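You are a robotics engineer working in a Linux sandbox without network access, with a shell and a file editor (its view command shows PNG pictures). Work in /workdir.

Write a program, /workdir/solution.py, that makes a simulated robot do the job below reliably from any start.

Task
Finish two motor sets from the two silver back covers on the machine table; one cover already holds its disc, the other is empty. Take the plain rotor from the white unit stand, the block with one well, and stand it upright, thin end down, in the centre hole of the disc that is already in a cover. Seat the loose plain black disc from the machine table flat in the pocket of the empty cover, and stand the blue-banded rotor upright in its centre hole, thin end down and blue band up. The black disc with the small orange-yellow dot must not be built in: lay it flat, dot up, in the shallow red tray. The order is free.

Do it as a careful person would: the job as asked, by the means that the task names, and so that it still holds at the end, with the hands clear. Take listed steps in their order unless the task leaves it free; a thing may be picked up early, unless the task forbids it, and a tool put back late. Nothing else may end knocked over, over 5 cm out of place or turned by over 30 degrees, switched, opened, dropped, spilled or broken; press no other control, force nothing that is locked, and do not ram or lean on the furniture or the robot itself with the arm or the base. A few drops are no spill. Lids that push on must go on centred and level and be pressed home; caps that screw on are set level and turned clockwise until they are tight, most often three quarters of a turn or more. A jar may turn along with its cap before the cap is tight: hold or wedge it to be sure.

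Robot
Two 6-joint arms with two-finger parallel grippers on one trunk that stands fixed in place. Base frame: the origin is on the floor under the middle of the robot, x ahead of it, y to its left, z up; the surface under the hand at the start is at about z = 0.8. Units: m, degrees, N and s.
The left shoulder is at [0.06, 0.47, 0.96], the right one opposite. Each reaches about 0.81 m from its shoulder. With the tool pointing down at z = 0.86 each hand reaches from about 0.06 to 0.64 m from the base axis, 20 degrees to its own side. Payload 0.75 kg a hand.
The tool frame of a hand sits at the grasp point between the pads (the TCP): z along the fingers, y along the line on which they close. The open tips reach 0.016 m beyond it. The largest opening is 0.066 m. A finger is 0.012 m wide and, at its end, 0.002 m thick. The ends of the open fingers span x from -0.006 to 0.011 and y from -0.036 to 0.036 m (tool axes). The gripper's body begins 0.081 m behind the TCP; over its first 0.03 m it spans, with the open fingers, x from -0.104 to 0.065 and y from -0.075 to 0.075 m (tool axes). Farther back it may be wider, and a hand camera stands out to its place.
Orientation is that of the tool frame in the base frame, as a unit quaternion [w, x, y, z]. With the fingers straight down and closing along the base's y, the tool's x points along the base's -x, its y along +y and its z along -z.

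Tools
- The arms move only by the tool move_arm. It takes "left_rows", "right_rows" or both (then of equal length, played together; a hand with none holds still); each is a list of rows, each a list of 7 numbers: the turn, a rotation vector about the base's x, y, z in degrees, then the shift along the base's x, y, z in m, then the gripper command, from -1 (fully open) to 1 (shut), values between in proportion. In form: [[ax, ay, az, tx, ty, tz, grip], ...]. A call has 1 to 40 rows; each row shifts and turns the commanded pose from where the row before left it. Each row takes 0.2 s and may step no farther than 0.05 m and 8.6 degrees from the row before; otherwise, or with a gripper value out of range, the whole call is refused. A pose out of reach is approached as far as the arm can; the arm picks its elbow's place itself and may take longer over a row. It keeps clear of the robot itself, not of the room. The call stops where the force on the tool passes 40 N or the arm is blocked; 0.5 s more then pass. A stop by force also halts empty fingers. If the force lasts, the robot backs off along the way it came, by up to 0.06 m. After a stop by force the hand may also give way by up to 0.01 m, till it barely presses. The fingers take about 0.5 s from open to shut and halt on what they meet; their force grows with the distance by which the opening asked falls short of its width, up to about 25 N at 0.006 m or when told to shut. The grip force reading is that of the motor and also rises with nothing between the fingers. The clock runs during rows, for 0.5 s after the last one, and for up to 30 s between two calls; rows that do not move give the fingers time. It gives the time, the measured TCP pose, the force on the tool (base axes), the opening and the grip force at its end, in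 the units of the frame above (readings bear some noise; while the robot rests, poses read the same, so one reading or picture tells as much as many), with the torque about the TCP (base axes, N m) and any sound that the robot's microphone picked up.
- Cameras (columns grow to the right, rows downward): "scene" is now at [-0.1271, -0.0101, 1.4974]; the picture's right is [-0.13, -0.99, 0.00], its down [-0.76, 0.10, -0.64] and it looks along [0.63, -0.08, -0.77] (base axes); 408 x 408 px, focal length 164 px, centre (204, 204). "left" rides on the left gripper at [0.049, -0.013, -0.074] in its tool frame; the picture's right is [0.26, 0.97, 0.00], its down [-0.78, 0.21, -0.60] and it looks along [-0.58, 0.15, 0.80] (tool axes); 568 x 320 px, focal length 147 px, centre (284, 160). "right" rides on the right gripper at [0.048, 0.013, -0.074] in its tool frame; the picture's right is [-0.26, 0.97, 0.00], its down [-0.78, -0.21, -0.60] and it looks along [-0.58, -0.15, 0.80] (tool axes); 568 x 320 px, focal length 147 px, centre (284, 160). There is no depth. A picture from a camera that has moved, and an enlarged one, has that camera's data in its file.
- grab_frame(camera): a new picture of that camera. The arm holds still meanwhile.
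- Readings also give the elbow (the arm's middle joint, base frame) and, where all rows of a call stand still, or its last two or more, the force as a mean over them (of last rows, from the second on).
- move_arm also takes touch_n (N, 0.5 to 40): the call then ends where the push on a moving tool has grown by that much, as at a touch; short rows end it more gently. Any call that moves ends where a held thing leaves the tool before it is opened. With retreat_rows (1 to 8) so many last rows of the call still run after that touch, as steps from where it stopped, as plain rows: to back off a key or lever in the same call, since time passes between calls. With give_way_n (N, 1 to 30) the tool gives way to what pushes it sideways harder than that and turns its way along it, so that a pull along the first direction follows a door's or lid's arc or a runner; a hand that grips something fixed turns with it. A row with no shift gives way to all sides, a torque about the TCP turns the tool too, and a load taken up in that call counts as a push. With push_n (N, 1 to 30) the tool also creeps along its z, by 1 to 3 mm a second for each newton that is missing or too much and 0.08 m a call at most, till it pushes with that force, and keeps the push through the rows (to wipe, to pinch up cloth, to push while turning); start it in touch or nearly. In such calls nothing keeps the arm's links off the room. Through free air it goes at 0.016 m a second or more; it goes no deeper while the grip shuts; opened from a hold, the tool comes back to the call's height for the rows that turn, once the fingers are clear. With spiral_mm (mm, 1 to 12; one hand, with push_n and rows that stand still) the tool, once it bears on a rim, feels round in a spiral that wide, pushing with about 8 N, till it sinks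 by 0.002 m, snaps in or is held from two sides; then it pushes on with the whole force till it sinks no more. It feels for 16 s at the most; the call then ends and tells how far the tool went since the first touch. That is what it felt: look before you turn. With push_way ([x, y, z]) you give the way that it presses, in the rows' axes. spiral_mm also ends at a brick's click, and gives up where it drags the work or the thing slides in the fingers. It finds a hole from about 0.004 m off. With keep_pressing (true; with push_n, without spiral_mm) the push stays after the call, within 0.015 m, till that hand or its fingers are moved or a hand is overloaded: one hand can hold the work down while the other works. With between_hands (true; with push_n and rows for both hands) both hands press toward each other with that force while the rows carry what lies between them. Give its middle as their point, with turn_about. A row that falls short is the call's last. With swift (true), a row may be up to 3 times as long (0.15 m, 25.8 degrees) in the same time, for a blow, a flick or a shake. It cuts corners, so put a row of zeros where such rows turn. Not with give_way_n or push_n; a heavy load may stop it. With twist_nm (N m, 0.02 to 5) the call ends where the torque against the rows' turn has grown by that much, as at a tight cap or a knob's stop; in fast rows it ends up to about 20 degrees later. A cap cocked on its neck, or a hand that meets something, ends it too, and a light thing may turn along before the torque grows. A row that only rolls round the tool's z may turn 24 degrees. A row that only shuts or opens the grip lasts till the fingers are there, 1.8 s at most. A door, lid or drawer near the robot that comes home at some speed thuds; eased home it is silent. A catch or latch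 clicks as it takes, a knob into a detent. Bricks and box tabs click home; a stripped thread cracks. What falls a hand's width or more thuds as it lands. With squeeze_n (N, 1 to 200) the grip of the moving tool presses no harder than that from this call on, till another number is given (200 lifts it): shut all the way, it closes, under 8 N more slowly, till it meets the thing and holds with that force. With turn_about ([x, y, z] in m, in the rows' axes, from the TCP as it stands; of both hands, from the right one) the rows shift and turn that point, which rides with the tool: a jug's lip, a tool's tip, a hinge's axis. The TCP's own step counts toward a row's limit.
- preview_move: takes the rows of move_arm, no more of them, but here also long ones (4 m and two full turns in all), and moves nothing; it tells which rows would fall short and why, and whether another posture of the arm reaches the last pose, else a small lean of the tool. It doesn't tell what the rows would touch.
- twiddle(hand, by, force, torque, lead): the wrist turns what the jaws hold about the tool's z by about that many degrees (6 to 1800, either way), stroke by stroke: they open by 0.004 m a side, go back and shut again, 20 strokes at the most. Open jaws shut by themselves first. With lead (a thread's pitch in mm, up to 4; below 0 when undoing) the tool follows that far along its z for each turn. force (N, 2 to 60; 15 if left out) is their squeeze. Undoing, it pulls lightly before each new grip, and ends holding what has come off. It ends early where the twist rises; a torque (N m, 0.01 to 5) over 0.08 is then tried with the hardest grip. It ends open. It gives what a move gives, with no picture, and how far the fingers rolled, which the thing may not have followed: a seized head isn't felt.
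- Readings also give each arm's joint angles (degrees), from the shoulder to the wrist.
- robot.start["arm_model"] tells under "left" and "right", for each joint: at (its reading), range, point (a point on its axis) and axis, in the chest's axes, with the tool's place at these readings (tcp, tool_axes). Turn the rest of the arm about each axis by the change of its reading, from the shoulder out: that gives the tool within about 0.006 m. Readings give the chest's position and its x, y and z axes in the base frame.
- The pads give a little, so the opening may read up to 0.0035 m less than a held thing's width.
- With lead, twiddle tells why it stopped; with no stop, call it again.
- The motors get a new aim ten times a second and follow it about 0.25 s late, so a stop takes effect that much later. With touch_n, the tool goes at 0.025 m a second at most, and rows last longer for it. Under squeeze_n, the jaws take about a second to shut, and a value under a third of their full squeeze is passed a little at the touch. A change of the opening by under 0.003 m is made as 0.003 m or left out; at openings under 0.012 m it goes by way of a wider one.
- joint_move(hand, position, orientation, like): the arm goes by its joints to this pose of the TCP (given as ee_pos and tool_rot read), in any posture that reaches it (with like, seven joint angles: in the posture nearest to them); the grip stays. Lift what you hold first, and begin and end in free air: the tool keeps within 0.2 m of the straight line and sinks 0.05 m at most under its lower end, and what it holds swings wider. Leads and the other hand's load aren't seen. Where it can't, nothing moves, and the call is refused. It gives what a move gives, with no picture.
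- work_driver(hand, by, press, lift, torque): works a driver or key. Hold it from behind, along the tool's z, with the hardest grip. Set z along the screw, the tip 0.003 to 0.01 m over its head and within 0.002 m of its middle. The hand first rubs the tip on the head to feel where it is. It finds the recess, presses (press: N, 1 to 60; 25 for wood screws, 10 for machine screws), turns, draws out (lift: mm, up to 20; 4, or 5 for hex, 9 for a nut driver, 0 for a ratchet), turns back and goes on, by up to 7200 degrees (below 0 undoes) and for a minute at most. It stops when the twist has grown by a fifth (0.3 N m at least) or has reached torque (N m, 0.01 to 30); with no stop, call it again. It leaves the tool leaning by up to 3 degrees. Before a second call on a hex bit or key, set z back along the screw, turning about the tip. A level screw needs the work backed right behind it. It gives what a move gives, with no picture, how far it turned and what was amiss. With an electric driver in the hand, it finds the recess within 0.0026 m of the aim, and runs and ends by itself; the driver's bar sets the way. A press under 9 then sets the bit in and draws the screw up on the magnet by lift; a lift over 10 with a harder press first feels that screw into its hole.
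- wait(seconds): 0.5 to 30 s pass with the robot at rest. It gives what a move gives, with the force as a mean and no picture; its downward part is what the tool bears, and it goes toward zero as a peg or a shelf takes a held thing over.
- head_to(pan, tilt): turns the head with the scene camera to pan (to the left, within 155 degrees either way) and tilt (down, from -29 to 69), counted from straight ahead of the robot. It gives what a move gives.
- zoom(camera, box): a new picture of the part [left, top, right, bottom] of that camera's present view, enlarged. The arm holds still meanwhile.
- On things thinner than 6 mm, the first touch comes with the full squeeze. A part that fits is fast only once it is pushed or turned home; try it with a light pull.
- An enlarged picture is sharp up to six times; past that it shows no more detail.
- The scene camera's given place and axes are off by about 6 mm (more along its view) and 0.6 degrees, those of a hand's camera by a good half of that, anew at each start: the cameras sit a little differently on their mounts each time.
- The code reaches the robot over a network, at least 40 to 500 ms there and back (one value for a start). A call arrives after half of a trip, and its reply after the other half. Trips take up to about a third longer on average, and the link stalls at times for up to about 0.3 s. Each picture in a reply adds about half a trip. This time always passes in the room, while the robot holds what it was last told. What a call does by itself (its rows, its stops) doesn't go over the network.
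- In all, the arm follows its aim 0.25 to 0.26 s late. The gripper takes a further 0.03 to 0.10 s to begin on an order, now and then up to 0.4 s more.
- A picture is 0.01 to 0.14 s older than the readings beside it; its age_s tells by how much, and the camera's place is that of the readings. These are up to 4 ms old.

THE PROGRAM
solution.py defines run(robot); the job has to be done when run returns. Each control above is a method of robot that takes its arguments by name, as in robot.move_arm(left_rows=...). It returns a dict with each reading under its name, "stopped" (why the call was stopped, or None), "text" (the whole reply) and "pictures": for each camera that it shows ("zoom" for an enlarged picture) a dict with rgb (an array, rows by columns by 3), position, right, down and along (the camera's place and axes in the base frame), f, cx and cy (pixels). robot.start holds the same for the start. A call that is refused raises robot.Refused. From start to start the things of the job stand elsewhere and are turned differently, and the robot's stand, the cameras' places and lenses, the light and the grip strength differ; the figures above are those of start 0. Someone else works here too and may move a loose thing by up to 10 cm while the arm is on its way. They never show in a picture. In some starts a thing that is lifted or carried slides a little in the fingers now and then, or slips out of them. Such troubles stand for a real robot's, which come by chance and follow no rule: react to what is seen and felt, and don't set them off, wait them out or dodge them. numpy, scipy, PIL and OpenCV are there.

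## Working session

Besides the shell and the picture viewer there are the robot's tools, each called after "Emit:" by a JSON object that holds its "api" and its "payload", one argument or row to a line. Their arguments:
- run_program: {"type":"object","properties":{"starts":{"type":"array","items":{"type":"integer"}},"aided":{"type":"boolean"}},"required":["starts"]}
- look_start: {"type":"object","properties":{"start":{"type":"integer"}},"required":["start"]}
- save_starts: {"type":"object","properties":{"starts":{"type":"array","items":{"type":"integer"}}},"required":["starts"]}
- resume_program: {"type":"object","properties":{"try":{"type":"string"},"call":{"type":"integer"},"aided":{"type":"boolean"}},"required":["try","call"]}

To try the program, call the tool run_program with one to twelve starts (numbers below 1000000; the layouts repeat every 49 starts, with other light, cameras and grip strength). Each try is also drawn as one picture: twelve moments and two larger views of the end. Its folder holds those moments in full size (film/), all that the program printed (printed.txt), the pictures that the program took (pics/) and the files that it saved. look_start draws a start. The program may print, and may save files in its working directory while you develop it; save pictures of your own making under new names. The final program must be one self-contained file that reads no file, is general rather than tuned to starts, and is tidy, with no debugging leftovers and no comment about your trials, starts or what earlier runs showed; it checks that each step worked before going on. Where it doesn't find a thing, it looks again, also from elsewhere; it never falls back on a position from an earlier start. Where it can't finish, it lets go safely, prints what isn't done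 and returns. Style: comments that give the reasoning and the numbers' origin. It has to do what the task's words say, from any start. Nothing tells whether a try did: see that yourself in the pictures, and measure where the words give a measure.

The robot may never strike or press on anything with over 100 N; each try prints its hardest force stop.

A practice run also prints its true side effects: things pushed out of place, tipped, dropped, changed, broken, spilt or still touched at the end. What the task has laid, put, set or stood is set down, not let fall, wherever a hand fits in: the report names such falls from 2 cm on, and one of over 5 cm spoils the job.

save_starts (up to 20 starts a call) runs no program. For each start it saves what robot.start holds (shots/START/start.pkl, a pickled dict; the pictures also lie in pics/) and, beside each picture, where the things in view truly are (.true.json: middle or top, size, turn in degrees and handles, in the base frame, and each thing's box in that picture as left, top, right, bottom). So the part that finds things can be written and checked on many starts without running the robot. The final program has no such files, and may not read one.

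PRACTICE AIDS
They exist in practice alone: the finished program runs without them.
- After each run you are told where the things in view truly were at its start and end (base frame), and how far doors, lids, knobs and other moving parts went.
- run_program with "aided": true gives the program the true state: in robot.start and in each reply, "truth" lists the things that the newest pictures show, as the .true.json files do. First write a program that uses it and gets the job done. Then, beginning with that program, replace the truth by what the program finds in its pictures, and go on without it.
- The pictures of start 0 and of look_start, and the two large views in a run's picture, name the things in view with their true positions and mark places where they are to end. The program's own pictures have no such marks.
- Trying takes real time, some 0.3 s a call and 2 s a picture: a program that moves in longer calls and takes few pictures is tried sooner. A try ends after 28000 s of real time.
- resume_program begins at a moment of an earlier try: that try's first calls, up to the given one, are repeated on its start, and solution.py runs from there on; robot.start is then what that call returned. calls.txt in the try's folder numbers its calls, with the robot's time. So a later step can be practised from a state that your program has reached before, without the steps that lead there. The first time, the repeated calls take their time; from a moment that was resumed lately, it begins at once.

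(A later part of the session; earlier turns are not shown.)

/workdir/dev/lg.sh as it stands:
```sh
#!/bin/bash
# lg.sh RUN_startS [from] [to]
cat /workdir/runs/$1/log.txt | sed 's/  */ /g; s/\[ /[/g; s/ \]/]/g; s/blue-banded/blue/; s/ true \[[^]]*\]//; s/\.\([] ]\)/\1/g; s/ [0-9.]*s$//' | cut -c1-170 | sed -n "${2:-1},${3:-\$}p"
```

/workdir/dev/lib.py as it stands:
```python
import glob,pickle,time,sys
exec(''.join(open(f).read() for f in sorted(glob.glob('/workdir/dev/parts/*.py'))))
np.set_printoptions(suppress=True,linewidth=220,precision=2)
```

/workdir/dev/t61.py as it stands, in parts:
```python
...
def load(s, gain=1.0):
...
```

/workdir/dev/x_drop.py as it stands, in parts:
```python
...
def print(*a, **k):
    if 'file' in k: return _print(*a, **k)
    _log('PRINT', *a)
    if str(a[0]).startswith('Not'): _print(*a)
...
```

Emit:
{"api": "run_program", "payload": {
  "starts": [219,220,221,222,223,224,225,226,227,228,229,230],
  "aided": true
}}

```text
start 219: the program ran to its end; ended at 357 s after 197 calls; force stops 0; side effects: none; picture: runs/063_start219/film.png
truly, at the start (base frame, m): rotor middle [0.477, 0.115, 0.912], turned -90.0 degrees; inertia disc bore top [0.415, 0.28, 0.798], turned -102.0 degrees; inertia disc middle [0.336, -0.114, 0.804], turned -107.0 degrees; back cover pocket top [0.448, -0.009, 0.813], turned 141.0 degrees; blue banded rotor middle [0.455, -0.203, 0.82], turned -90.0 degrees; inertia disc bore top [0.336, -0.114, 0.785], turned 76.0 degrees; test disc middle [0.309, -0.023, 0.806], turned -133.0 degrees; red reject tray top [0.703, -0.223, 0.803], turned -13.0 degrees; white unit stand middle [0.477, 0.115, 0.834], turned -90.0 degrees; back cover middle [0.448, -0.009, 0.812],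 turned 143.0 degrees; inertia disc middle [0.415, 0.28, 0.817], turned -90.0 degrees; back cover middle [0.415, 0.28, 0.812], turned -90.0 degrees; green rack middle [0.595, 0.06, 0.811], turned -90.0 degrees; bench scale middle [0.41, -0.4, 0.809], turned -90.0 degrees; red emergency stop middle [0.615, 0.245, 0.858], slid to 0.0 (shut 0.0, open 0.008); press power switch middle [0.576, 0.3, 0.844], turned to 90.0 degrees (shut 0.0, open 90.0)
truly, at the end (base frame, m): rotor middle [0.415, 0.279, 0.88], turned -110.0 degrees; inertia disc bore top [0.415, 0.279, 0.798], turned -102.0 degrees; inertia disc middle [0.449, -0.008, 0.817], turned -137.0 degrees; back cover pocket top [0.449, -0.008, 0.813], turned 141.0 degrees; blue banded rotor middle [0.449, -0.008, 0.88], turned -44.0 degrees; inertia disc bore top [0.449, -0.008, 0.798], turned 46.0 degrees; test disc middle [0.681, -0.216, 0.81], turned -150.0 degrees; red reject tray top [0.703, -0.223, 0.803], turned -13.0 degrees; bench scale tare button middle [0.324, -0.455, 0.819], slid to -0.0 (shut 0.0, open 0.002); bench scale middle [0.41, -0.4, 0.809], turned -90.0 degrees; gauge measure button middle [0.345, -0.618, 0.842], slid to -0.0 (shut 0.0, open 0.004); gauge probe middle [0.4, -0.694, 0.955], slid to -0.0 (shut 0.0, open 0.06); inertia disc middle [0.415, 0.279, 0.817], turned -90.0 degrees; back cover middle [0.415, 0.28, 0.812], turned -90.0 degrees; counter reset button middle [0.572, 0.35, 0.839], slid to -0.0 (shut 0.0, open 0.004); press power switch middle [0.576, 0.3, 0.844], turned to 90.0 degrees (shut 0.0, open 90.0)
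truly, parts that move: red emergency stop slides from 0 (shut) to 8 (open) mm: 0 at the start, 0 to 0 on the way, 0 at the end; press power switch turns from 0 (shut) to 90 (open) degrees: 90 at the start, 90 to 90 on the way, 90 at the end; bench scale tare button slides from 0 (shut) to 2 (open) mm: -0 at the start, -0 to -0 on the way, -0 at the end; gauge measure button slides from 0 (shut) to 4 (open) mm: -0 at the start, -0 to -0 on the way, -0 at the end; gauge probe slides from 0 (shut) to 60 (open) mm: -0 at the start, -0 to -0 on the way, -0 at the end; counter reset button slides from 0 (shut) to 4 (open) mm: -0 at the start, -0 to -0 on the way, -0 at the end; arbor press ram slides from 0 (shut) to 39 (open) mm: 0 at the start, 0 to 0 on the way, 0 at the end; back button slides from 0 (shut) to 4 (open) mm: -0 at the start, -0 to -0 on the way, -0 at the end
the right camera does not show the blue-banded rotor where it should be

start 220: the program ran to its end; ended at 261 s after 156 calls; force stops 0; side effects: none; picture: runs/063_start220/film.png
truly, at the start (base frame, m): rotor middle [0.477, 0.065, 0.912], turned -90.0 degrees; inertia disc bore top [0.415, 0.23, 0.798], turned -102.0 degrees; inertia disc middle [0.372, -0.163, 0.804], turned 57.0 degrees; back cover pocket top [0.484, -0.176, 0.813], turned -93.0 degrees; blue banded rotor middle [0.455, -0.253, 0.82], turned -90.0 degrees; inertia disc bore top [0.372, -0.163, 0.785], turned -120.0 degrees; test disc middle [0.318, 0.074, 0.806], turned -28.0 degrees; red reject tray top [0.718, -0.242, 0.803], turned 30.0 degrees; back cover middle [0.484, -0.176, 0.812], turned -91.0 degrees; bench scale middle [0.41, -0.45, 0.809], turned -90.0 degrees; arbor press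 ram middle [0.66, -0.45, 1.123], slid to 0.0 (shut 0.0, open 0.039); bench scale tare button middle [0.324, -0.505, 0.819], slid to -0.0 (shut 0.0, open 0.002); white unit stand middle [0.477, 0.065, 0.834], turned -90.0 degrees; arbor press lever middle [0.666, -0.495, 1.228], turned to -0.0 degrees (shut 0.0, open 90.0); green rack middle [0.595, 0.01, 0.811], turned -90.0 degrees; top drawer middle [0.436, 0.626, 0.637], slid to 0.0 (shut 0.0, open 0.34)
truly, at the end (base frame, m): rotor middle [0.416, 0.229, 0.88], turned -95.0 degrees; inertia disc bore top [0.416, 0.23, 0.798], turned -101.0 degrees; inertia disc middle [0.485, -0.176, 0.817], turned 40.0 degrees; back cover pocket top [0.484, -0.176, 0.813], turned -93.0 degrees; blue banded rotor middle [0.485, -0.175, 0.88], turned 72.0 degrees; inertia disc bore top [0.485, -0.176, 0.798], turned -137.0 degrees; test disc middle [0.697, -0.252, 0.81], turned -31.0 degrees; red reject tray top [0.718, -0.242, 0.803], turned 30.0 degrees; bench scale tare button middle [0.324, -0.505, 0.819], slid to -0.0 (shut 0.0, open 0.002); bench scale middle [0.41, -0.45, 0.809], turned -90.0 degrees; gauge measure button middle [0.345, -0.668, 0.842], slid to -0.0 (shut 0.0, open 0.004); inertia disc middle [0.416, 0.23, 0.817], turned -89.0 degrees; gauge probe middle [0.4, -0.744, 0.955], slid to -0.0 (shut 0.0, open 0.06); back cover middle [0.415, 0.23, 0.812], turned -90.0 degrees; arbor press ram middle [0.66, -0.45, 1.123], slid to 0.0 (shut 0.0, open 0.039); counter reset button middle [0.572, 0.3, 0.839], slid to -0.0 (shut 0.0, open 0.004)
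truly, parts that move: arbor press ram slides from 0 (shut) to 39 (open) mm: 0 at the start, 0 to 0 on the way, 0 at the end; bench scale tare button slides from 0 (shut) to 2 (open) mm: -0 at the start, -0 to -0 on the way, -0 at the end; arbor press lever turns from 0 (shut) to 90 (open) degrees: -0 at the start, -0 to -0 on the way, -0 at the end; top drawer slides from 0 (shut) to 340 (open) mm: 0 at the start, 0 to 0 on the way, 0 at the end; gauge measure button slides from 0 (shut) to 4 (open) mm: -0 at the start, -0 to -0 on the way, -0 at the end; gauge probe slides from 0 (shut) to 60 (open) mm: -0 at the start, -0 to -0 on the way, -0 at the end; gauge air valve turns from 0 (shut) to 90 (open) degrees: 0 at the start, 0 to 0 on the way, 0 at the end; counter reset button slides from 0 (shut) to 4 (open) mm: -0 at the start, -0 to -0 on the way, -0 at the end

start 221: the program ran to its end; ended at 255 s after 166 calls; force stops 0; side effects: none; picture: runs/063_start221/film.png
truly, at the start (base frame, m): rotor middle [0.477, 0.065, 0.912], turned -90.0 degrees; inertia disc bore top [0.415, 0.23, 0.798], turned -102.0 degrees; inertia disc middle [0.329, -0.09, 0.804], turned -19.0 degrees; back cover pocket top [0.438, -0.088, 0.813], turned 99.0 degrees; blue banded rotor middle [0.455, -0.253, 0.82], turned -90.0 degrees; inertia disc bore top [0.329, -0.09, 0.785], turned 164.0 degrees; test disc middle [0.32, 0.029, 0.806], turned -113.0 degrees; red reject tray top [0.678, -0.213, 0.803], turned 6.0 degrees; back cover middle [0.438, -0.088, 0.812], turned 101.0 degrees; white unit stand middle [0.477, 0.065, 0.834], turned -90.0 degrees; top drawer middle [0.436, 0.626, 0.637], slid to 0.0 (shut 0.0, open 0.34); bench scale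 middle [0.41, -0.45, 0.809], turned -90.0 degrees; bench scale tare button middle [0.324, -0.505, 0.819], slid to -0.0 (shut 0.0, open 0.002); arbor press ram middle [0.66, -0.45, 1.123], slid to 0.0 (shut 0.0, open 0.039)
truly, at the end (base frame, m): rotor middle [0.415, 0.231, 0.88], turned -82.0 degrees; inertia disc bore top [0.415, 0.231, 0.798], turned -102.0 degrees; inertia disc middle [0.438, -0.088, 0.817], turned -37.0 degrees; back cover pocket top [0.438, -0.088, 0.813], turned 99.0 degrees; blue banded rotor middle [0.439, -0.088, 0.88], turned 83.0 degrees; inertia disc bore top [0.438, -0.088, 0.798], turned 146.0 degrees; test disc middle [0.653, -0.216, 0.81], turned 178.0 degrees; red reject tray top [0.678, -0.213, 0.803], turned 6.0 degrees; bench scale tare button middle [0.324, -0.505, 0.819], slid to -0.0 (shut 0.0, open 0.002); bench scale middle [0.41, -0.45, 0.809], turned -90.0 degrees; gauge measure button middle [0.345, -0.668, 0.842], slid to -0.0 (shut 0.0, open 0.004); inertia disc middle [0.415, 0.231, 0.817], turned -90.0 degrees; gauge probe middle [0.4, -0.744, 0.955], slid to -0.0 (shut 0.0, open 0.06); back cover middle [0.414, 0.231, 0.812], turned -90.0 degrees; arbor press ram middle [0.66, -0.45, 1.123], slid to 0.0 (shut 0.0, open 0.039); press power switch middle [0.576, 0.25, 0.844], turned to 90.0 degrees (shut 0.0, open 90.0)
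truly, parts that move: top drawer slides from 0 (shut) to 340 (open) mm: 0 at the start, 0 to 0 on the way, 0 at the end; bench scale tare button slides from 0 (shut) to 2 (open) mm: -0 at the start, -0 to -0 on the way, -0 at the end; arbor press ram slides from 0 (shut) to 39 (open) mm: 0 at the start, 0 to 0 on the way, 0 at the end; gauge measure button slides from 0 (shut) to 4 (open) mm: -0 at the start, -0 to -0 on the way, -0 at the end; gauge probe slides from 0 (shut) to 60 (open) mm: -0 at the start, -0 to -0 on the way, -0 at the end; arbor press lever turns from 0 (shut) to 90 (open) degrees: -0 at the start, -0 to -0 on the way, -0 at the end; press power switch turns from 0 (shut) to 90 (open) degrees: 90 at the start, 90 to 90 on the way, 90 at the end; index button slides from 0 (shut) to 4 (open) mm: -0 at the start, -0 to -0 on the way, -0 at the end

start 222: the program ran to its end; ended at 287 s after 180 calls; force stops 0; side effects: none; picture: runs/063_start222/film.png
truly, at the start (base frame, m): rotor middle [0.477, 0.065, 0.912], turned -90.0 degrees; inertia disc bore top [0.415, 0.23, 0.798], turned -102.0 degrees; inertia disc middle [0.325, -0.144, 0.804], turned 115.0 degrees; back cover pocket top [0.472, -0.067, 0.813], turned -20.0 degrees; blue banded rotor middle [0.455, -0.253, 0.82], turned -90.0 degrees; inertia disc bore top [0.325, -0.144, 0.785], turned -62.0 degrees; test disc middle [0.323, 0.097, 0.806], turned 42.0 degrees; red reject tray top [0.712, -0.23, 0.803], turned 16.0 degrees; white unit stand middle [0.477, 0.065, 0.834], turned -90.0 degrees; inertia disc middle [0.415, 0.23, 0.817], turned -90.0 degrees; back cover middle [0.415, 0.23, 0.812], turned -90.0 degrees; back cover middle [0.472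, -0.067, 0.812], turned -18.0 degrees; bench scale middle [0.41, -0.45, 0.809], turned -90.0 degrees; press power switch middle [0.576, 0.25, 0.844], turned to 90.0 degrees (shut 0.0, open 90.0); red emergency stop middle [0.615, 0.195, 0.858], slid to 0.0 (shut 0.0, open 0.008); green rack middle [0.595, 0.01, 0.811], turned -90.0 degrees
truly, at the end (base frame, m): rotor middle [0.416, 0.229, 0.88], turned -91.0 degrees; inertia disc bore top [0.416, 0.23, 0.798], turned -102.0 degrees; inertia disc middle [0.471, -0.066, 0.817], turned 116.0 degrees; back cover pocket top [0.471, -0.066, 0.813], turned -20.0 degrees; blue banded rotor middle [0.471, -0.065, 0.88], turned 84.0 degrees; inertia disc bore top [0.471, -0.066, 0.798], turned -61.0 degrees; test disc middle [0.689, -0.235, 0.81], turned 45.0 degrees; red reject tray top [0.712, -0.23, 0.803], turned 16.0 degrees; bench scale tare button middle [0.324, -0.505, 0.819], slid to -0.0 (shut 0.0, open 0.002); bench scale middle [0.41, -0.45, 0.809], turned -90.0 degrees; gauge measure button middle [0.345, -0.668, 0.842], slid to -0.0 (shut 0.0, open 0.004); inertia disc middle [0.416, 0.23, 0.817], turned -90.0 degrees; back cover middle [0.415, 0.23, 0.812], turned -90.0 degrees; gauge probe middle [0.4, -0.744, 0.955], slid to -0.0 (shut 0.0, open 0.06); counter reset button middle [0.572, 0.3, 0.839], slid to -0.0 (shut 0.0, open 0.004); arbor press ram middle [0.66, -0.45, 1.123], slid to 0.0 (shut 0.0, open 0.039)
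truly, parts that move: press power switch turns from 0 (shut) to 90 (open) degrees: 90 at the start, 90 to 90 on the way, 90 at the end; red emergency stop slides from 0 (shut) to 8 (open) mm: 0 at the start, 0 to 0 on the way, 0 at the end; bench scale tare button slides from 0 (shut) to 2 (open) mm: -0 at the start, -0 to -0 on the way, -0 at the end; gauge measure button slides from 0 (shut) to 4 (open) mm: -0 at the start, -0 to -0 on the way, -0 at the end; gauge probe slides from 0 (shut) to 60 (open) mm: -0 at the start, -0 to -0 on the way, -0 at the end; arbor press ram slides from 0 (shut) to 39 (open) mm: 0 at the start, 0 to 0 on the way, 0 at the end; counter reset button slides from 0 (shut) to 4 (open) mm: -0 at the start, -0 to -0 on the way, -0 at the end; index button slides from 0 (shut) to 4 (open) mm: -0 at the start, -0 to -0 on the way, -0 at the end
the right camera does not show the dotted disc where it should be

start 223: the program ran to its end; ended at 247 s after 146 calls; force stops 0; side effects: none; picture: runs/063_start223/film.png
truly, at the start (base frame, m): rotor middle [0.477, 0.065, 0.912], turned -90.0 degrees; inertia disc bore top [0.415, 0.23, 0.798], turned -102.0 degrees; inertia disc middle [0.332, -0.169, 0.804], turned 161.0 degrees; back cover pocket top [0.45, -0.138, 0.813], turned -58.0 degrees; blue banded rotor middle [0.455, -0.253, 0.82], turned -90.0 degrees; inertia disc bore top [0.332, -0.169, 0.785], turned -16.0 degrees; test disc middle [0.361, 0.048, 0.806], turned -136.0 degrees; red reject tray top [0.61, -0.21, 0.803], turned -90.0 degrees; back cover middle [0.45, -0.138, 0.812], turned -56.0 degrees; bench scale middle [0.41, -0.45, 0.809], turned -90.0 degrees; top drawer middle [0.436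, 0.626, 0.637], slid to 0.0 (shut 0.0, open 0.34); bench scale tare button middle [0.324, -0.505, 0.819], slid to -0.0 (shut 0.0, open 0.002); arbor press ram middle [0.66, -0.45, 1.123], slid to 0.0 (shut 0.0, open 0.039); red reject tray middle [0.61, -0.21, 0.815], turned -90.0 degrees; white unit stand middle [0.477, 0.065, 0.834], turned -90.0 degrees; arbor press lever middle [0.666, -0.495, 1.228], turned to -0.0 degrees (shut 0.0, open 90.0)
truly, at the end (base frame, m): rotor middle [0.415, 0.23, 0.88], turned -99.0 degrees; inertia disc bore top [0.414, 0.23, 0.798], turned -102.0 degrees; inertia disc middle [0.45, -0.138, 0.817], turned 162.0 degrees; back cover pocket top [0.449, -0.138, 0.813], turned -58.0 degrees; blue banded rotor middle [0.45, -0.137, 0.88], turned 82.0 degrees; inertia disc bore top [0.45, -0.138, 0.798], turned -15.0 degrees; test disc middle [0.606, -0.211, 0.81], turned -133.0 degrees; red reject tray top [0.61, -0.21, 0.803], turned -90.0 degrees; bench scale tare button middle [0.324, -0.505, 0.819], slid to -0.0 (shut 0.0, open 0.002); bench scale middle [0.41, -0.45, 0.809], turned -90.0 degrees; gauge measure button middle [0.345, -0.668, 0.842], slid to -0.0 (shut 0.0, open 0.004); inertia disc middle [0.414, 0.23, 0.817], turned -90.0 degrees; back cover middle [0.414, 0.23, 0.812], turned -90.0 degrees; gauge probe middle [0.4, -0.744, 0.955], slid to -0.0 (shut 0.0, open 0.06); arbor press ram middle [0.66, -0.45, 1.123], slid to 0.0 (shut 0.0, open 0.039); press power switch middle [0.576, 0.25, 0.844], turned to 90.0 degrees (shut 0.0, open 90.0)
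truly, parts that move: top drawer slides from 0 (shut) to 340 (open) mm: 0 at the start, 0 to 0 on the way, 0 at the end; bench scale tare button slides from 0 (shut) to 2 (open) mm: -0 at the start, -0 to -0 on the way, -0 at the end; arbor press ram slides from 0 (shut) to 39 (open) mm: 0 at the start, 0 to 0 on the way, 0 at the end; arbor press lever turns from 0 (shut) to 90 (open) degrees: -0 at the start, -0 to -0 on the way, -0 at the end; gauge measure button slides from 0 (shut) to 4 (open) mm: -0 at the start, -0 to -0 on the way, -0 at the end; gauge probe slides from 0 (shut) to 60 (open) mm: -0 at the start, -0 to -0 on the way, -0 at the end; counter reset button slides from 0 (shut) to 4 (open) mm: -0 at the start, -0 to -0 on the way, -0 at the end; index button slides from 0 (shut) to 4 (open) mm: -0 at the start, -0 to -0 on the way, -0 at the end

start 224: the program ran to its end; ended at 473 s after 251 calls; force stops 0; side effects: test disc was dropped, not set down; picture: runs/063_start224/film.png
truly, at the start (base frame, m): rotor middle [0.527, 0.115, 0.912], turned -90.0 degrees; inertia disc bore top [0.465, 0.28, 0.798], turned -102.0 degrees; inertia disc middle [0.39, -0.111, 0.804], turned 40.0 degrees; back cover pocket top [0.489, -0.047, 0.813], turned -100.0 degrees; blue banded rotor middle [0.505, -0.203, 0.82], turned -90.0 degrees; inertia disc bore top [0.39, -0.111, 0.785], turned -137.0 degrees; test disc middle [0.412, 0.151, 0.806], turned -179.0 degrees; red reject tray top [0.719, -0.176, 0.803], turned -65.0 degrees; back cover middle [0.489, -0.047, 0.812], turned -98.0 degrees; bench scale middle [0.46, -0.4, 0.809], turned -90.0 degrees; top drawer middle [0.486, 0.676, 0.637], slid to 0.0 (shut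 0.0, open 0.34); bench scale tare button middle [0.374, -0.455, 0.819], slid to -0.0 (shut 0.0, open 0.002); back button middle [0.622, 0.45, 0.839], slid to -0.0 (shut 0.0, open 0.004)
truly, at the end (base frame, m): rotor middle [0.466, 0.279, 0.88], turned -108.0 degrees; inertia disc bore top [0.466, 0.28, 0.798], turned -102.0 degrees; inertia disc middle [0.489, -0.048, 0.817], turned 38.0 degrees; back cover pocket top [0.489, -0.047, 0.813], turned -100.0 degrees; blue banded rotor middle [0.49, -0.047, 0.88], turned 50.0 degrees; inertia disc bore top [0.489, -0.048, 0.798], turned -139.0 degrees; test disc middle [0.597, 0.016, 0.828], turned 153.0 degrees; red reject tray top [0.719, -0.176, 0.803], turned -65.0 degrees; bench scale tare button middle [0.374, -0.455, 0.819], slid to -0.0 (shut 0.0, open 0.002); bench scale middle [0.46, -0.4, 0.809], turned -90.0 degrees; gauge measure button middle [0.395, -0.618, 0.842], slid to -0.0 (shut 0.0, open 0.004); gauge probe middle [0.45, -0.694, 0.955], slid to -0.0 (shut 0.0, open 0.06); inertia disc middle [0.466, 0.28, 0.817], turned -90.0 degrees; back cover middle [0.465, 0.28, 0.812], turned -90.0 degrees; back button middle [0.622, 0.45, 0.839], slid to -0.0 (shut 0.0, open 0.004); arbor press ram middle [0.71, -0.4, 1.123], slid to 0.0 (shut 0.0, open 0.039)
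truly, parts that move: top drawer slides from 0 (shut) to 340 (open) mm: 0 at the start, 0 to 0 on the way, 0 at the end; bench scale tare button slides from 0 (shut) to 2 (open) mm: -0 at the start, -0 to -0 on the way, -0 at the end; back button slides from 0 (shut) to 4 (open) mm: -0 at the start, -0 to -0 on the way, -0 at the end; gauge measure button slides from 0 (shut) to 4 (open) mm: -0 at the start, -0 to -0 on the way, -0 at the end; gauge probe slides from 0 (shut) to 60 (open) mm: -0 at the start, -0 to -0 on the way, -0 at the end; arbor press ram slides from 0 (shut) to 39 (open) mm: 0 at the start, 0 to 0 on the way, 0 at the end; gauge air valve turns from 0 (shut) to 90 (open) degrees: 0 at the start, 0 to 0 on the way, 0 at the end; press button slides from 0 (shut) to 4 (open) mm: -0 at the start, -0 to -0 on the way, -0 at the end
the right arm stopped: stopped in row 31 (right hand): the held thing left the tool; the commanded pose is now the measured one
the dotted disc is not in the fingers, which read 0 mm
no fingertip gets there
the right arm stopped: stopped in row 5 (right hand): the held thing left the tool; the commanded pose is now the measured one
the blue-banded rotor is not in the fingers, which read 0 mm
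no fingertip gets there
no fingertip gets there
no fingertip gets there
no fingertip gets there
no fingertip gets there
Not done: the dotted disc is not seen in place in the tray.

start 225: the program ran to its end; ended at 223 s after 147 calls; force stops 0; side effects: none; picture: runs/063_start225/film.png
truly, at the start (base frame, m): rotor middle [0.477, 0.015, 0.912], turned -90.0 degrees; inertia disc bore top [0.415, 0.18, 0.798], turned -102.0 degrees; inertia disc middle [0.331, -0.178, 0.804], turned 62.0 degrees; back cover pocket top [0.454, -0.147, 0.813], turned 66.0 degrees; blue banded rotor middle [0.455, -0.303, 0.82], turned -90.0 degrees; inertia disc bore top [0.331, -0.178, 0.785], turned -115.0 degrees; test disc middle [0.31, -0.069, 0.806], turned -56.0 degrees; red reject tray top [0.643, -0.284, 0.803], turned 87.0 degrees; back cover middle [0.454, -0.147, 0.812], turned 68.0 degrees; bench scale middle [0.41, -0.5, 0.809], turned -90.0 degrees; white unit stand middle [0.477, 0.015, 0.834], turned -90.0 degrees; top drawer middle [0.436, 0.576, 0.637], slid to 0.0 (shut 0.0, open 0.34); bench scale tare button middle [0.324, -0.555, 0.819], slid to -0.0 (shut 0.0, open 0.002); red reject tray middle [0.643, -0.284, 0.815], turned 87.0 degrees; green rack middle [0.595, -0.04, 0.811], turned -90.0 degrees; arbor press ram middle [0.66, -0.5, 1.123], slid to 0.0 (shut 0.0, open 0.039)
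truly, at the end (base frame, m): rotor middle [0.417, 0.18, 0.88], turned -92.0 degrees; inertia disc bore top [0.416, 0.18, 0.798], turned -102.0 degrees; inertia disc middle [0.454, -0.146, 0.817], turned 62.0 degrees; back cover pocket top [0.454, -0.146, 0.813], turned 66.0 degrees; blue banded rotor middle [0.455, -0.145, 0.88], turned 84.0 degrees; inertia disc bore top [0.454, -0.146, 0.798], turned -115.0 degrees; test disc middle [0.641, -0.284, 0.81], turned -100.0 degrees; red reject tray top [0.643, -0.284, 0.803], turned 87.0 degrees; bench scale tare button middle [0.324, -0.555, 0.819], slid to -0.0 (shut 0.0, open 0.002); bench scale middle [0.41, -0.5, 0.809], turned -90.0 degrees; gauge measure button middle [0.345, -0.718, 0.842], slid to -0.0 (shut 0.0, open 0.004); arbor press ram middle [0.66, -0.5, 1.123], slid to 0.0 (shut 0.0, open 0.039); inertia disc middle [0.416, 0.18, 0.817], turned -90.0 degrees; back cover middle [0.416, 0.18, 0.812], turned -90.0 degrees; gauge probe middle [0.4, -0.794, 0.955], slid to -0.0 (shut 0.0, open 0.06); back cover middle [0.454, -0.146, 0.812], turned 68.0 degrees
truly, parts that move: top drawer slides from 0 (shut) to 340 (open) mm: 0 at the start, 0 to 0 on the way, 0 at the end; bench scale tare button slides from 0 (shut) to 2 (open) mm: -0 at the start, -0 to -0 on the way, -0 at the end; arbor press ram slides from 0 (shut) to 39 (open) mm: 0 at the start, 0 to 0 on the way, 0 at the end; gauge measure button slides from 0 (shut) to 4 (open) mm: -0 at the start, -0 to -0 on the way, -0 at the end; gauge probe slides from 0 (shut) to 60 (open) mm: -0 at the start, -0 to -0 on the way, -0 at the end; arbor press lever turns from 0 (shut) to 90 (open) degrees: -0 at the start, -0 to -0 on the way, -0 at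 the end; index button slides from 0 (shut) to 4 (open) mm: -0 at the start, -0 to -0 on the way, -0 at the end; back button slides from 0 (shut) to 4 (open) mm: -0 at the start, -0 to -0 on the way, -0 at the end

start 226: the program ran to its end; ended at 276 s after 157 calls; force stops 0; side effects: none; picture: runs/063_start226/film.png
truly, at the start (base frame, m): rotor middle [0.477, 0.065, 0.912], turned -90.0 degrees; inertia disc bore top [0.415, 0.23, 0.798], turned -102.0 degrees; inertia disc middle [0.335, -0.147, 0.804], turned 109.0 degrees; back cover pocket top [0.453, -0.146, 0.813], turned 76.0 degrees; blue banded rotor middle [0.455, -0.253, 0.82], turned -90.0 degrees; inertia disc bore top [0.335, -0.147, 0.785], turned -68.0 degrees; test disc middle [0.441, -0.047, 0.806], turned 12.0 degrees; red reject tray top [0.689, -0.28, 0.803], turned -161.0 degrees; index button middle [0.572, 0.45, 0.839], slid to -0.0 (shut 0.0, open 0.004); back cover middle [0.453, -0.146, 0.812], turned 78.0 degrees; top drawer middle [0.436, 0.626, 0.637], slid to 0.0 (shut 0.0, open 0.34); bench scale middle [0.41, -0.45, 0.809], turned -90.0 degrees; bench scale tare button middle [0.324, -0.505, 0.819], slid to -0.0 (shut 0.0, open 0.002); arbor press ram middle [0.66, -0.45, 1.123], slid to 0.0 (shut 0.0, open 0.039)
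truly, at the end (base frame, m): rotor middle [0.416, 0.23, 0.88], turned -108.0 degrees; inertia disc bore top [0.416, 0.23, 0.798], turned -102.0 degrees; inertia disc middle [0.452, -0.146, 0.817], turned 108.0 degrees; back cover pocket top [0.452, -0.147, 0.813], turned 76.0 degrees; blue banded rotor middle [0.452, -0.146, 0.88], turned 83.0 degrees; inertia disc bore top [0.452, -0.146, 0.798], turned -69.0 degrees; test disc middle [0.666, -0.288, 0.81], turned -32.0 degrees; red reject tray top [0.689, -0.28, 0.803], turned -161.0 degrees; bench scale tare button middle [0.324, -0.505, 0.819], slid to -0.0 (shut 0.0, open 0.002); bench scale middle [0.41, -0.45, 0.809], turned -90.0 degrees; gauge measure button middle [0.345, -0.668, 0.842], slid to -0.0 (shut 0.0, open 0.004); inertia disc middle [0.416, 0.23, 0.817], turned -90.0 degrees; back cover middle [0.415, 0.23, 0.812], turned -90.0 degrees; gauge probe middle [0.4, -0.744, 0.955], slid to -0.0 (shut 0.0, open 0.06); arbor press ram middle [0.66, -0.45, 1.123], slid to 0.0 (shut 0.0, open 0.039); arbor press lever middle [0.666, -0.495, 1.228], turned to -0.0 degrees (shut 0.0, open 90.0)
truly, parts that move: index button slides from 0 (shut) to 4 (open) mm: -0 at the start, -0 to -0 on the way, -0 at the end; top drawer slides from 0 (shut) to 340 (open) mm: 0 at the start, 0 to 0 on the way, 0 at the end; bench scale tare button slides from 0 (shut) to 2 (open) mm: -0 at the start, -0 to -0 on the way, -0 at the end; arbor press ram slides from 0 (shut) to 39 (open) mm: 0 at the start, 0 to 0 on the way, 0 at the end; gauge measure button slides from 0 (shut) to 4 (open) mm: -0 at the start, -0 to -0 on the way, -0 at the end; gauge probe slides from 0 (shut) to 60 (open) mm: -0 at the start, -0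 to -0 on the way, -0 at the end; arbor press lever turns from 0 (shut) to 90 (open) degrees: -0 at the start, -0 to -0 on the way, -0 at the end; back button slides from 0 (shut) to 4 (open) mm: -0 at the start, -0 to -0 on the way, -0 at the end

start 227: the program ran to its end; ended at 282 s after 176 calls; force stops 0; side effects: none; picture: runs/063_start227/film.png
truly, at the start (base frame, m): rotor middle [0.477, 0.065, 0.912], turned -90.0 degrees; inertia disc bore top [0.415, 0.23, 0.798], turned -102.0 degrees; inertia disc middle [0.33, -0.213, 0.804], turned 174.0 degrees; back cover pocket top [0.476, -0.158, 0.813], turned -90.0 degrees; blue banded rotor middle [0.455, -0.252, 0.82], turned -90.0 degrees; inertia disc bore top [0.33, -0.213, 0.785], turned -3.0 degrees; test disc middle [0.34, 0.119, 0.806], turned -151.0 degrees; red reject tray top [0.679, -0.245, 0.803], turned -116.0 degrees; back cover middle [0.476, -0.158, 0.812], turned -88.0 degrees; white unit stand middle [0.477, 0.065, 0.834], turned -90.0 degrees; bench scale middle [0.41, -0.45, 0.809], turned -90.0 degrees; bench scale tare button middle [0.324, -0.505, 0.819], slid to -0.0 (shut 0.0, open 0.002); green rack middle [0.595, 0.01, 0.811], turned -90.0 degrees; top drawer middle [0.436, 0.626, 0.637], slid to 0.0 (shut 0.0, open 0.34)
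truly, at the end (base frame, m): rotor middle [0.416, 0.23, 0.88], turned -106.0 degrees; inertia disc bore top [0.415, 0.23, 0.798], turned -102.0 degrees; inertia disc middle [0.477, -0.158, 0.817], turned -158.0 degrees; back cover pocket top [0.476, -0.158, 0.813], turned -90.0 degrees; blue banded rotor middle [0.477, -0.158, 0.88], turned 83.0 degrees; inertia disc bore top [0.477, -0.158, 0.798], turned 25.0 degrees; test disc middle [0.678, -0.245, 0.81], turned 163.0 degrees; red reject tray top [0.679, -0.245, 0.803], turned -117.0 degrees; bench scale tare button middle [0.324, -0.505, 0.819], slid to -0.0 (shut 0.0, open 0.002); bench scale middle [0.41, -0.45, 0.809], turned -90.0 degrees; gauge measure button middle [0.345, -0.668, 0.842], slid to -0.0 (shut 0.0, open 0.004); inertia disc middle [0.415, 0.23, 0.817], turned -90.0 degrees; back cover middle [0.415, 0.23, 0.812], turned -90.0 degrees; gauge probe middle [0.4, -0.744, 0.955], slid to -0.0 (shut 0.0, open 0.06); arbor press ram middle [0.66, -0.45, 1.123], slid to 0.0 (shut 0.0, open 0.039); press power switch middle [0.576, 0.25, 0.844], turned to 90.0 degrees (shut 0.0, open 90.0)
truly, parts that move: bench scale tare button slides from 0 (shut) to 2 (open) mm: -0 at the start, -0 to -0 on the way, -0 at the end; top drawer slides from 0 (shut) to 340 (open) mm: 0 at the start, 0 to 0 on the way, 0 at the end; gauge measure button slides from 0 (shut) to 4 (open) mm: -0 at the start, -0 to -0 on the way, -0 at the end; gauge probe slides from 0 (shut) to 60 (open) mm: -0 at the start, -0 to -0 on the way, -0 at the end; arbor press ram slides from 0 (shut) to 39 (open) mm: 0 at the start, 0 to 0 on the way, 0 at the end; arbor press lever turns from 0 (shut) to 90 (open) degrees: -0 at the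 start, -0 to -0 on the way, -0 at the end; gauge air valve turns from 0 (shut) to 90 (open) degrees: 0 at the start, 0 to 0 on the way, 0 at the end; press power switch turns from 0 (shut) to 90 (open) degrees: 90 at the start, 90 to 90 on the way, 90 at the end
the right camera does not show the dotted disc where it should be

start 228: the program ran to its end; ended at 272 s after 155 calls; force stops 0; side effects: none; picture: runs/063_start228/film.png
truly, at the start (base frame, m): rotor middle [0.477, 0.065, 0.912], turned -90.0 degrees; inertia disc bore top [0.415, 0.23, 0.798], turned -102.0 degrees; inertia disc middle [0.326, -0.228, 0.804], turned -167.0 degrees; back cover pocket top [0.437, -0.078, 0.813], turned 81.0 degrees; blue banded rotor middle [0.455, -0.253, 0.82], turned -90.0 degrees; inertia disc bore top [0.326, -0.228, 0.785], turned 16.0 degrees; test disc middle [0.306, 0.088, 0.806], turned 53.0 degrees; red reject tray top [0.637, -0.264, 0.803], turned -174.0 degrees; back cover middle [0.437, -0.078, 0.812], turned 83.0 degrees; bench scale middle [0.41, -0.45, 0.809], turned -90.0 degrees; bench scale tare button middle [0.324, -0.505, 0.819], slid to -0.0 (shut 0.0, open 0.002); top drawer middle [0.436, 0.626, 0.637], slid to 0.0 (shut 0.0, open 0.34); red reject tray middle [0.637, -0.264, 0.815], turned -174.0 degrees; arbor press ram middle [0.66, -0.45, 1.123], slid to 0.0 (shut 0.0, open 0.039); white unit stand middle [0.477, 0.065, 0.834], turned -90.0 degrees; green rack middle [0.595, 0.01, 0.811], turned -90.0 degrees
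truly, at the end (base frame, m): rotor middle [0.416, 0.229, 0.88], turned -94.0 degrees; inertia disc bore top [0.416, 0.229, 0.798], turned -102.0 degrees; inertia disc middle [0.437, -0.077, 0.817], turned -153.0 degrees; back cover pocket top [0.436, -0.077, 0.813], turned 81.0 degrees; blue banded rotor middle [0.437, -0.076, 0.88], turned 82.0 degrees; inertia disc bore top [0.437, -0.077, 0.798], turned 30.0 degrees; test disc middle [0.635, -0.265, 0.81], turned 10.0 degrees; red reject tray top [0.637, -0.264, 0.803], turned -174.0 degrees; bench scale tare button middle [0.324, -0.505, 0.819], slid to -0.0 (shut 0.0, open 0.002); bench scale middle [0.41, -0.45, 0.809], turned -90.0 degrees; gauge measure button middle [0.345, -0.668, 0.842], slid to -0.0 (shut 0.0, open 0.004); inertia disc middle [0.416, 0.229, 0.817], turned -90.0 degrees; back cover middle [0.415, 0.23, 0.812], turned -90.0 degrees; gauge probe middle [0.4, -0.744, 0.955], slid to -0.0 (shut 0.0, open 0.06); arbor press ram middle [0.66, -0.45, 1.123], slid to 0.0 (shut 0.0, open 0.039); press power switch middle [0.576, 0.25, 0.844], turned to 90.0 degrees (shut 0.0, open 90.0)
truly, parts that move: bench scale tare button slides from 0 (shut) to 2 (open) mm: -0 at the start, -0 to -0 on the way, -0 at the end; top drawer slides from 0 (shut) to 340 (open) mm: 0 at the start, 0 to 0 on the way, 0 at the end; arbor press ram slides from 0 (shut) to 39 (open) mm: 0 at the start, 0 to 0 on the way, 0 at the end; gauge measure button slides from 0 (shut) to 4 (open) mm: -0 at the start, -0 to -0 on the way, -0 at the end; gauge probe slides from 0 (shut) to 60 (open) mm: -0 at the start, -0 to -0 on the way, -0 at the end; arbor press lever turns from 0 (shut) to 90 (open) degrees: -0 at the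 start, -0 to -0 on the way, -0 at the end; counter reset button slides from 0 (shut) to 4 (open) mm: -0 at the start, -0 to -0 on the way, -0 at the end; index button slides from 0 (shut) to 4 (open) mm: -0 at the start, -0 to -0 on the way, -0 at the end

start 229: the program ran to its end; ended at 306 s after 190 calls; force stops 0; side effects: none; picture: runs/063_start229/film.png
truly, at the start (base frame, m): rotor middle [0.477, 0.065, 0.912], turned -90.0 degrees; inertia disc bore top [0.415, 0.23, 0.798], turned -102.0 degrees; inertia disc middle [0.372, -0.125, 0.804], turned 173.0 degrees; back cover pocket top [0.481, -0.069, 0.813], turned -93.0 degrees; blue banded rotor middle [0.455, -0.253, 0.82], turned -90.0 degrees; inertia disc bore top [0.372, -0.125, 0.785], turned -4.0 degrees; test disc middle [0.343, -0.03, 0.806], turned -41.0 degrees; red reject tray top [0.665, -0.219, 0.803], turned -115.0 degrees; bench scale middle [0.41, -0.45, 0.809], turned -90.0 degrees; back cover middle [0.481, -0.069, 0.812], turned -91.0 degrees; arbor press ram middle [0.66, -0.45, 1.123], slid to 0.0 (shut 0.0, open 0.039); bench scale tare button middle [0.324, -0.505, 0.819], slid to -0.0 (shut 0.0, open 0.002); red reject tray middle [0.665, -0.219, 0.815], turned -115.0 degrees; top drawer middle [0.436, 0.626, 0.637], slid to 0.0 (shut 0.0, open 0.34); arbor press lever middle [0.666, -0.495, 1.228], turned to -0.0 degrees (shut 0.0, open 90.0); white unit stand middle [0.477, 0.065, 0.834], turned -90.0 degrees
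truly, at the end (base frame, m): rotor middle [0.415, 0.229, 0.88], turned -90.0 degrees; inertia disc bore top [0.414, 0.229, 0.798], turned -102.0 degrees; inertia disc middle [0.481, -0.069, 0.817], turned 174.0 degrees; back cover pocket top [0.481, -0.069, 0.813], turned -93.0 degrees; blue banded rotor middle [0.482, -0.068, 0.88], turned 71.0 degrees; inertia disc bore top [0.481, -0.069, 0.798], turned -3.0 degrees; test disc middle [0.661, -0.22, 0.81], turned -98.0 degrees; red reject tray top [0.665, -0.219, 0.803], turned -115.0 degrees; bench scale tare button middle [0.324, -0.505, 0.819], slid to -0.0 (shut 0.0, open 0.002); bench scale middle [0.41, -0.45, 0.809], turned -90.0 degrees; gauge measure button middle [0.345, -0.668, 0.842], slid to -0.0 (shut 0.0, open 0.004); inertia disc middle [0.414, 0.229, 0.817], turned -90.0 degrees; gauge probe middle [0.4, -0.744, 0.955], slid to -0.0 (shut 0.0, open 0.06); back cover middle [0.414, 0.23, 0.812], turned -90.0 degrees; arbor press ram middle [0.66, -0.45, 1.123], slid to 0.0 (shut 0.0, open 0.039); arbor press lever middle [0.666, -0.495, 1.228], turned to -0.0 degrees (shut 0.0, open 90.0)
truly, parts that move: arbor press ram slides from 0 (shut) to 39 (open) mm: 0 at the start, 0 to 0 on the way, 0 at the end; bench scale tare button slides from 0 (shut) to 2 (open) mm: -0 at the start, -0 to -0 on the way, -0 at the end; top drawer slides from 0 (shut) to 340 (open) mm: 0 at the start, 0 to 0 on the way, 0 at the end; arbor press lever turns from 0 (shut) to 90 (open) degrees: -0 at the start, -0 to -0 on the way, -0 at the end; gauge measure button slides from 0 (shut) to 4 (open) mm: -0 at the start, -0 to -0 on the way, -0 at the end; gauge probe slides from 0 (shut) to 60 (open) mm: -0 at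 the start, -0 to -0 on the way, -0 at the end; gauge air valve turns from 0 (shut) to 90 (open) degrees: 0 at the start, 0 to 0 on the way, 0 at the end; press power switch turns from 0 (shut) to 90 (open) degrees: 90 at the start, 90 to 90 on the way, 90 at the end
the right camera does not show the plain disc where it should be

start 230: the program ran to its end; ended at 236 s after 151 calls; force stops 0; side effects: none; picture: runs/063_start230/film.png
truly, at the start (base frame, m): rotor middle [0.477, 0.115, 0.912], turned -90.0 degrees; inertia disc bore top [0.415, 0.28, 0.798], turned -102.0 degrees; inertia disc middle [0.298, -0.075, 0.804], turned 8.0 degrees; back cover pocket top [0.442, -0.028, 0.813], turned 153.0 degrees; blue banded rotor middle [0.455, -0.202, 0.82], turned -90.0 degrees; inertia disc bore top [0.298, -0.075, 0.785], turned -169.0 degrees; test disc middle [0.336, 0.149, 0.806], turned -34.0 degrees; red reject tray top [0.66, -0.22, 0.803], turned -6.0 degrees; back cover middle [0.442, -0.028, 0.812], turned 155.0 degrees; bench scale middle [0.41, -0.4, 0.809], turned -90.0 degrees; bench scale tare button middle [0.324, -0.455, 0.819], slid to -0.0 (shut 0.0, open 0.002); white unit stand middle [0.477, 0.115, 0.834], turned -90.0 degrees; arbor press ram middle [0.66, -0.4, 1.123], slid to 0.0 (shut 0.0, open 0.039); back button middle [0.572, 0.45, 0.839], slid to -0.0 (shut 0.0, open 0.004); top drawer middle [0.436, 0.676, 0.637], slid to 0.0 (shut 0.0, open 0.34)
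truly, at the end (base frame, m): rotor middle [0.415, 0.279, 0.88], turned -109.0 degrees; inertia disc bore top [0.415, 0.28, 0.798], turned -102.0 degrees; inertia disc middle [0.443, -0.028, 0.817], turned -8.0 degrees; back cover pocket top [0.443, -0.028, 0.813], turned 152.0 degrees; blue banded rotor middle [0.443, -0.027, 0.88], turned 84.0 degrees; inertia disc bore top [0.443, -0.028, 0.798], turned 175.0 degrees; test disc middle [0.681, -0.202, 0.81], turned -63.0 degrees; red reject tray top [0.66, -0.22, 0.803], turned -6.0 degrees; bench scale tare button middle [0.324, -0.455, 0.819], slid to -0.0 (shut 0.0, open 0.002); bench scale middle [0.41, -0.4, 0.809], turned -90.0 degrees; gauge measure button middle [0.345, -0.618, 0.842], slid to -0.0 (shut 0.0, open 0.004); gauge probe middle [0.4, -0.694, 0.955], slid to -0.0 (shut 0.0, open 0.06); inertia disc middle [0.415, 0.28, 0.817], turned -90.0 degrees; back cover middle [0.415, 0.28, 0.812], turned -90.0 degrees; arbor press ram middle [0.66, -0.4, 1.123], slid to 0.0 (shut 0.0, open 0.039); press power switch middle [0.576, 0.3, 0.844], turned to 90.0 degrees (shut 0.0, open 90.0)
truly, parts that move: bench scale tare button slides from 0 (shut) to 2 (open) mm: -0 at the start, -0 to -0 on the way, -0 at the end; arbor press ram slides from 0 (shut) to 39 (open) mm: 0 at the start, 0 to 0 on the way, 0 at the end; back button slides from 0 (shut) to 4 (open) mm: -0 at the start, -0 to -0 on the way, -0 at the end; top drawer slides from 0 (shut) to 340 (open) mm: 0 at the start, 0 to 0 on the way, 0 at the end; gauge measure button slides from 0 (shut) to 4 (open) mm: -0 at the start, -0 to -0 on the way, -0 at the end; gauge probe slides from 0 (shut) to 60 (open) mm: -0 at the start, -0 to -0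 on the way, -0 at the end; arbor press lever turns from 0 (shut) to 90 (open) degrees: -0 at the start, -0 to -0 on the way, -0 at the end; gauge air valve turns from 0 (shut) to 90 (open) degrees: 0 at the start, 0 to 0 on the way, 0 at the end
```

```bash
cd /workdir/dev; n=$(./lg.sh 063_start224 | grep -n "TAKE dotted" | head -1 | cut -d: -f1); ./lg.sh 063_start224 $n $((n+45)) | grep -v " edge\|scene \(stand\|tray\|filled\|empty\|blue\|plain\|built\)" | cut -c1-160; python3 - <<'E'
from lib import *
d='../runs/063_start224'; st=pickle.load(open(d+'/start.pkl','rb')); M=pickle.load(open(d+'/moves.pkl','rb'))
np.set_printoptions(precision=0)
for m in M[-200:]:
    if m['mass']==0.15 and len(m['path'])>10: print(m['call'], len(m['path']))
E
```

```text
 186.2 c84 TAKE dotted disc left lean 15
 188.0 c85 jaws 66 -> 65.5
 194.7 c86 travel left to [415.1 151.3 884.2] miss [-0.2 2.2 -0.8 0.2 0 0.1] q [41.5 19.9 98.6 1.2 46.8 -8.3] zero [-0.4 0.7 -0.6 0.7 -0 0.9]
 194.7 c86 fingers left True [-1.5 2.8 -4.6 0 -0 -0]
 194.7 c87 v046 left dotted disc ok f262 sup 0.98 n 102 sur 1.5 err [4.1 -1.5 -0.2] tilt 0.1/0
 194.7 c88 v047 left stand ok f433 sup 1.00 n 61 sur 2.2 err [4.6 -0.6 -0] tilt 0.1/0
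 194.7 c89 v048 left filled cover ok f219 sup 0.72 n 34 sur 1.1 err [3.9 -0.3 0] tilt 0.1/0
 194.7 c89 v049 left built-in disc FAIL f219 None err [2.9 -0.1 0.5] tilt 0.1/0
 194.7 c89 v050 left plain rotor ok f219 sup 0.62 n 47 sur 1.6 err [3.1 -0.1 0.6] tilt 0.3/0
 200.1 c90 line miss [-0.6 -0.1 0.1 -0.2 0] F [1 -2 -2] over -4.2
 200.1 c91 v051 left dotted disc ok f212 sup 0.98 n 102 sur 1.2 err [3.5 -0.6 -0.2] tilt 0.1/0
 203.1 c92 line miss [-0 1.8 -0.6 0.1 -0] F [-2 2 -1] over -4.1
 203.1 c93 v052 left dotted disc ok f199 sup 0.99 n 96 sur 1.1 err [3.5 -0.3 -0.2] tilt 0.1/0
 207.5 c95 jaws 0 -> 58.8
 207.5 c96 v053 left dotted disc HELD ok f475 sup 0.98 n 90 sur 0.3 err [2.7 -0.5 0.3] tilt 0.7/0
 207.5 c96 taken; grip error [-0.4 0.1 -0.3 -0.3 -1.2 0]
 207.5 c96 ASIDE dotted disc [[0 0 1]
 [0.4 0.1 0.8]]
 211.9 c97 line miss [1 -0.3 0.5 -0.1 -0.2] F [3 -4 -4] over -3.6
 211.9 c97 relieved q [41.6 22.9 100.6 2.1 41.2 -9] over -3.6 limit 10.7
 214.2 c98 travel left to [394.9 122 853.8] miss [-1.2 1.4 -0.7 0.3 0.2 0.3] q [44.6 24 99 6.2 42.2 -21.2] zero [-0.4 0.4 -0.4 0.5 -0.1 1.3]
 214.2 c99 v054 left stand ok f406 sup 0.98 n 40 sur 1.6 err [4.5 -0.6 -0] tilt 0.2/0
 214.2 c99 v055 left dotted disc HELD ok f406 sup 0.97 n 63 sur 0.7 err [3.3 -0.4 0.5] tilt 0.6/1
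 214.2 c100 v056 left empty cover ok f883 sup 0.81 n 58 sur 1.8 err [5.6 -1.1 -0.1] tilt 0.1/0
 214.2 c100 v057 left plain disc ok f883 sup 1.00 n 40 sur 2.1 err [5.9 -1.2 0.2] tilt 0.1/0
 218.0 c101 line miss [0.5 -0.4 -0.1 -0.1 0.1] F [1 -2 -5] over -3.3
 220.6 c102 line miss [1.1 -1.1 4.3 -0.6 -0.4] F [-3 5 -2] over -3.3
 222.4 c103 jaws 66 -> 65.9
 225.9 c104 line miss [0.2 0.3 0.3 -0.2 -0.1] F [4 -3 -1] over -4.2
 235.0 c105 travel left to [330 440 1040] miss [1.4 -2 0.8 0.2 -0.5 -0.3] q [7.4 -16.7 111.3 -0.8 85.1 5.3] zero [-0.5 0.4 -0.3 0.5 -0.1 1.3]
 235.0 c105 TAKE dotted disc right lean 35
 236.8 c106 jaws 66 -> 65.9
 245.1 c107 travel right to [393 114.8 883.9] miss [0 -0.4 -1.9 0.1 0.1 0.1] q [60.1 49.1 53.6 0.8 43.6 3.2] zero [0.2 -0.1 0.2 -0.8 -1.4 -2.9]
 245.1 c107 fingers right True [0.2 0.6 5.1 0 0.1 -0]
 245.1 c108 v058 right dotted disc ok f287 sup 1.00 n 104 sur 1.8 err [5.1 1 -0.2] tilt 0.2/0
 245.1 c109 v059 right stand ok f380 sup 0.98 n 56 sur 2.0 err [5.3 1 -0] tilt 0.2/0
 245.1 c110 v060 right filled cover ok f394 sup 0.82 n 49 sur 0.7 err [3.9 1.3 0] tilt 0.1/0
 245.1 c110 v061 right built-in disc ok f394 sup 0.52 n 14 sur 1.5 err [3 1.4 0.3] tilt 0.1/0
 245.1 c110 v062 right plain rotor ok f394 sup 0.66 n 76 sur 2.5 err [3.3 1.8 0.5] tilt 0.3/0
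 250.2 c111 line miss [-1.9 -0.2 -0.5 -0.1 0.3] F [4 10 -2] over -1.6
 250.2 c112 v063 right dotted disc ok f413 sup 1.00 n 104 sur 0.6 err [3.7 0.7 -0] tilt 0.3/0
 255.0 c114 line miss [1 -0.6 0.7 0.1 -0.3] F [9 16 -2] over -1.6
 255.0 c115 v064 right dotted disc ok f414 sup 0.97 n 101 sur 0.4 err [3.6 0.7 -0] tilt 0.3/0
68 18
119 12
```

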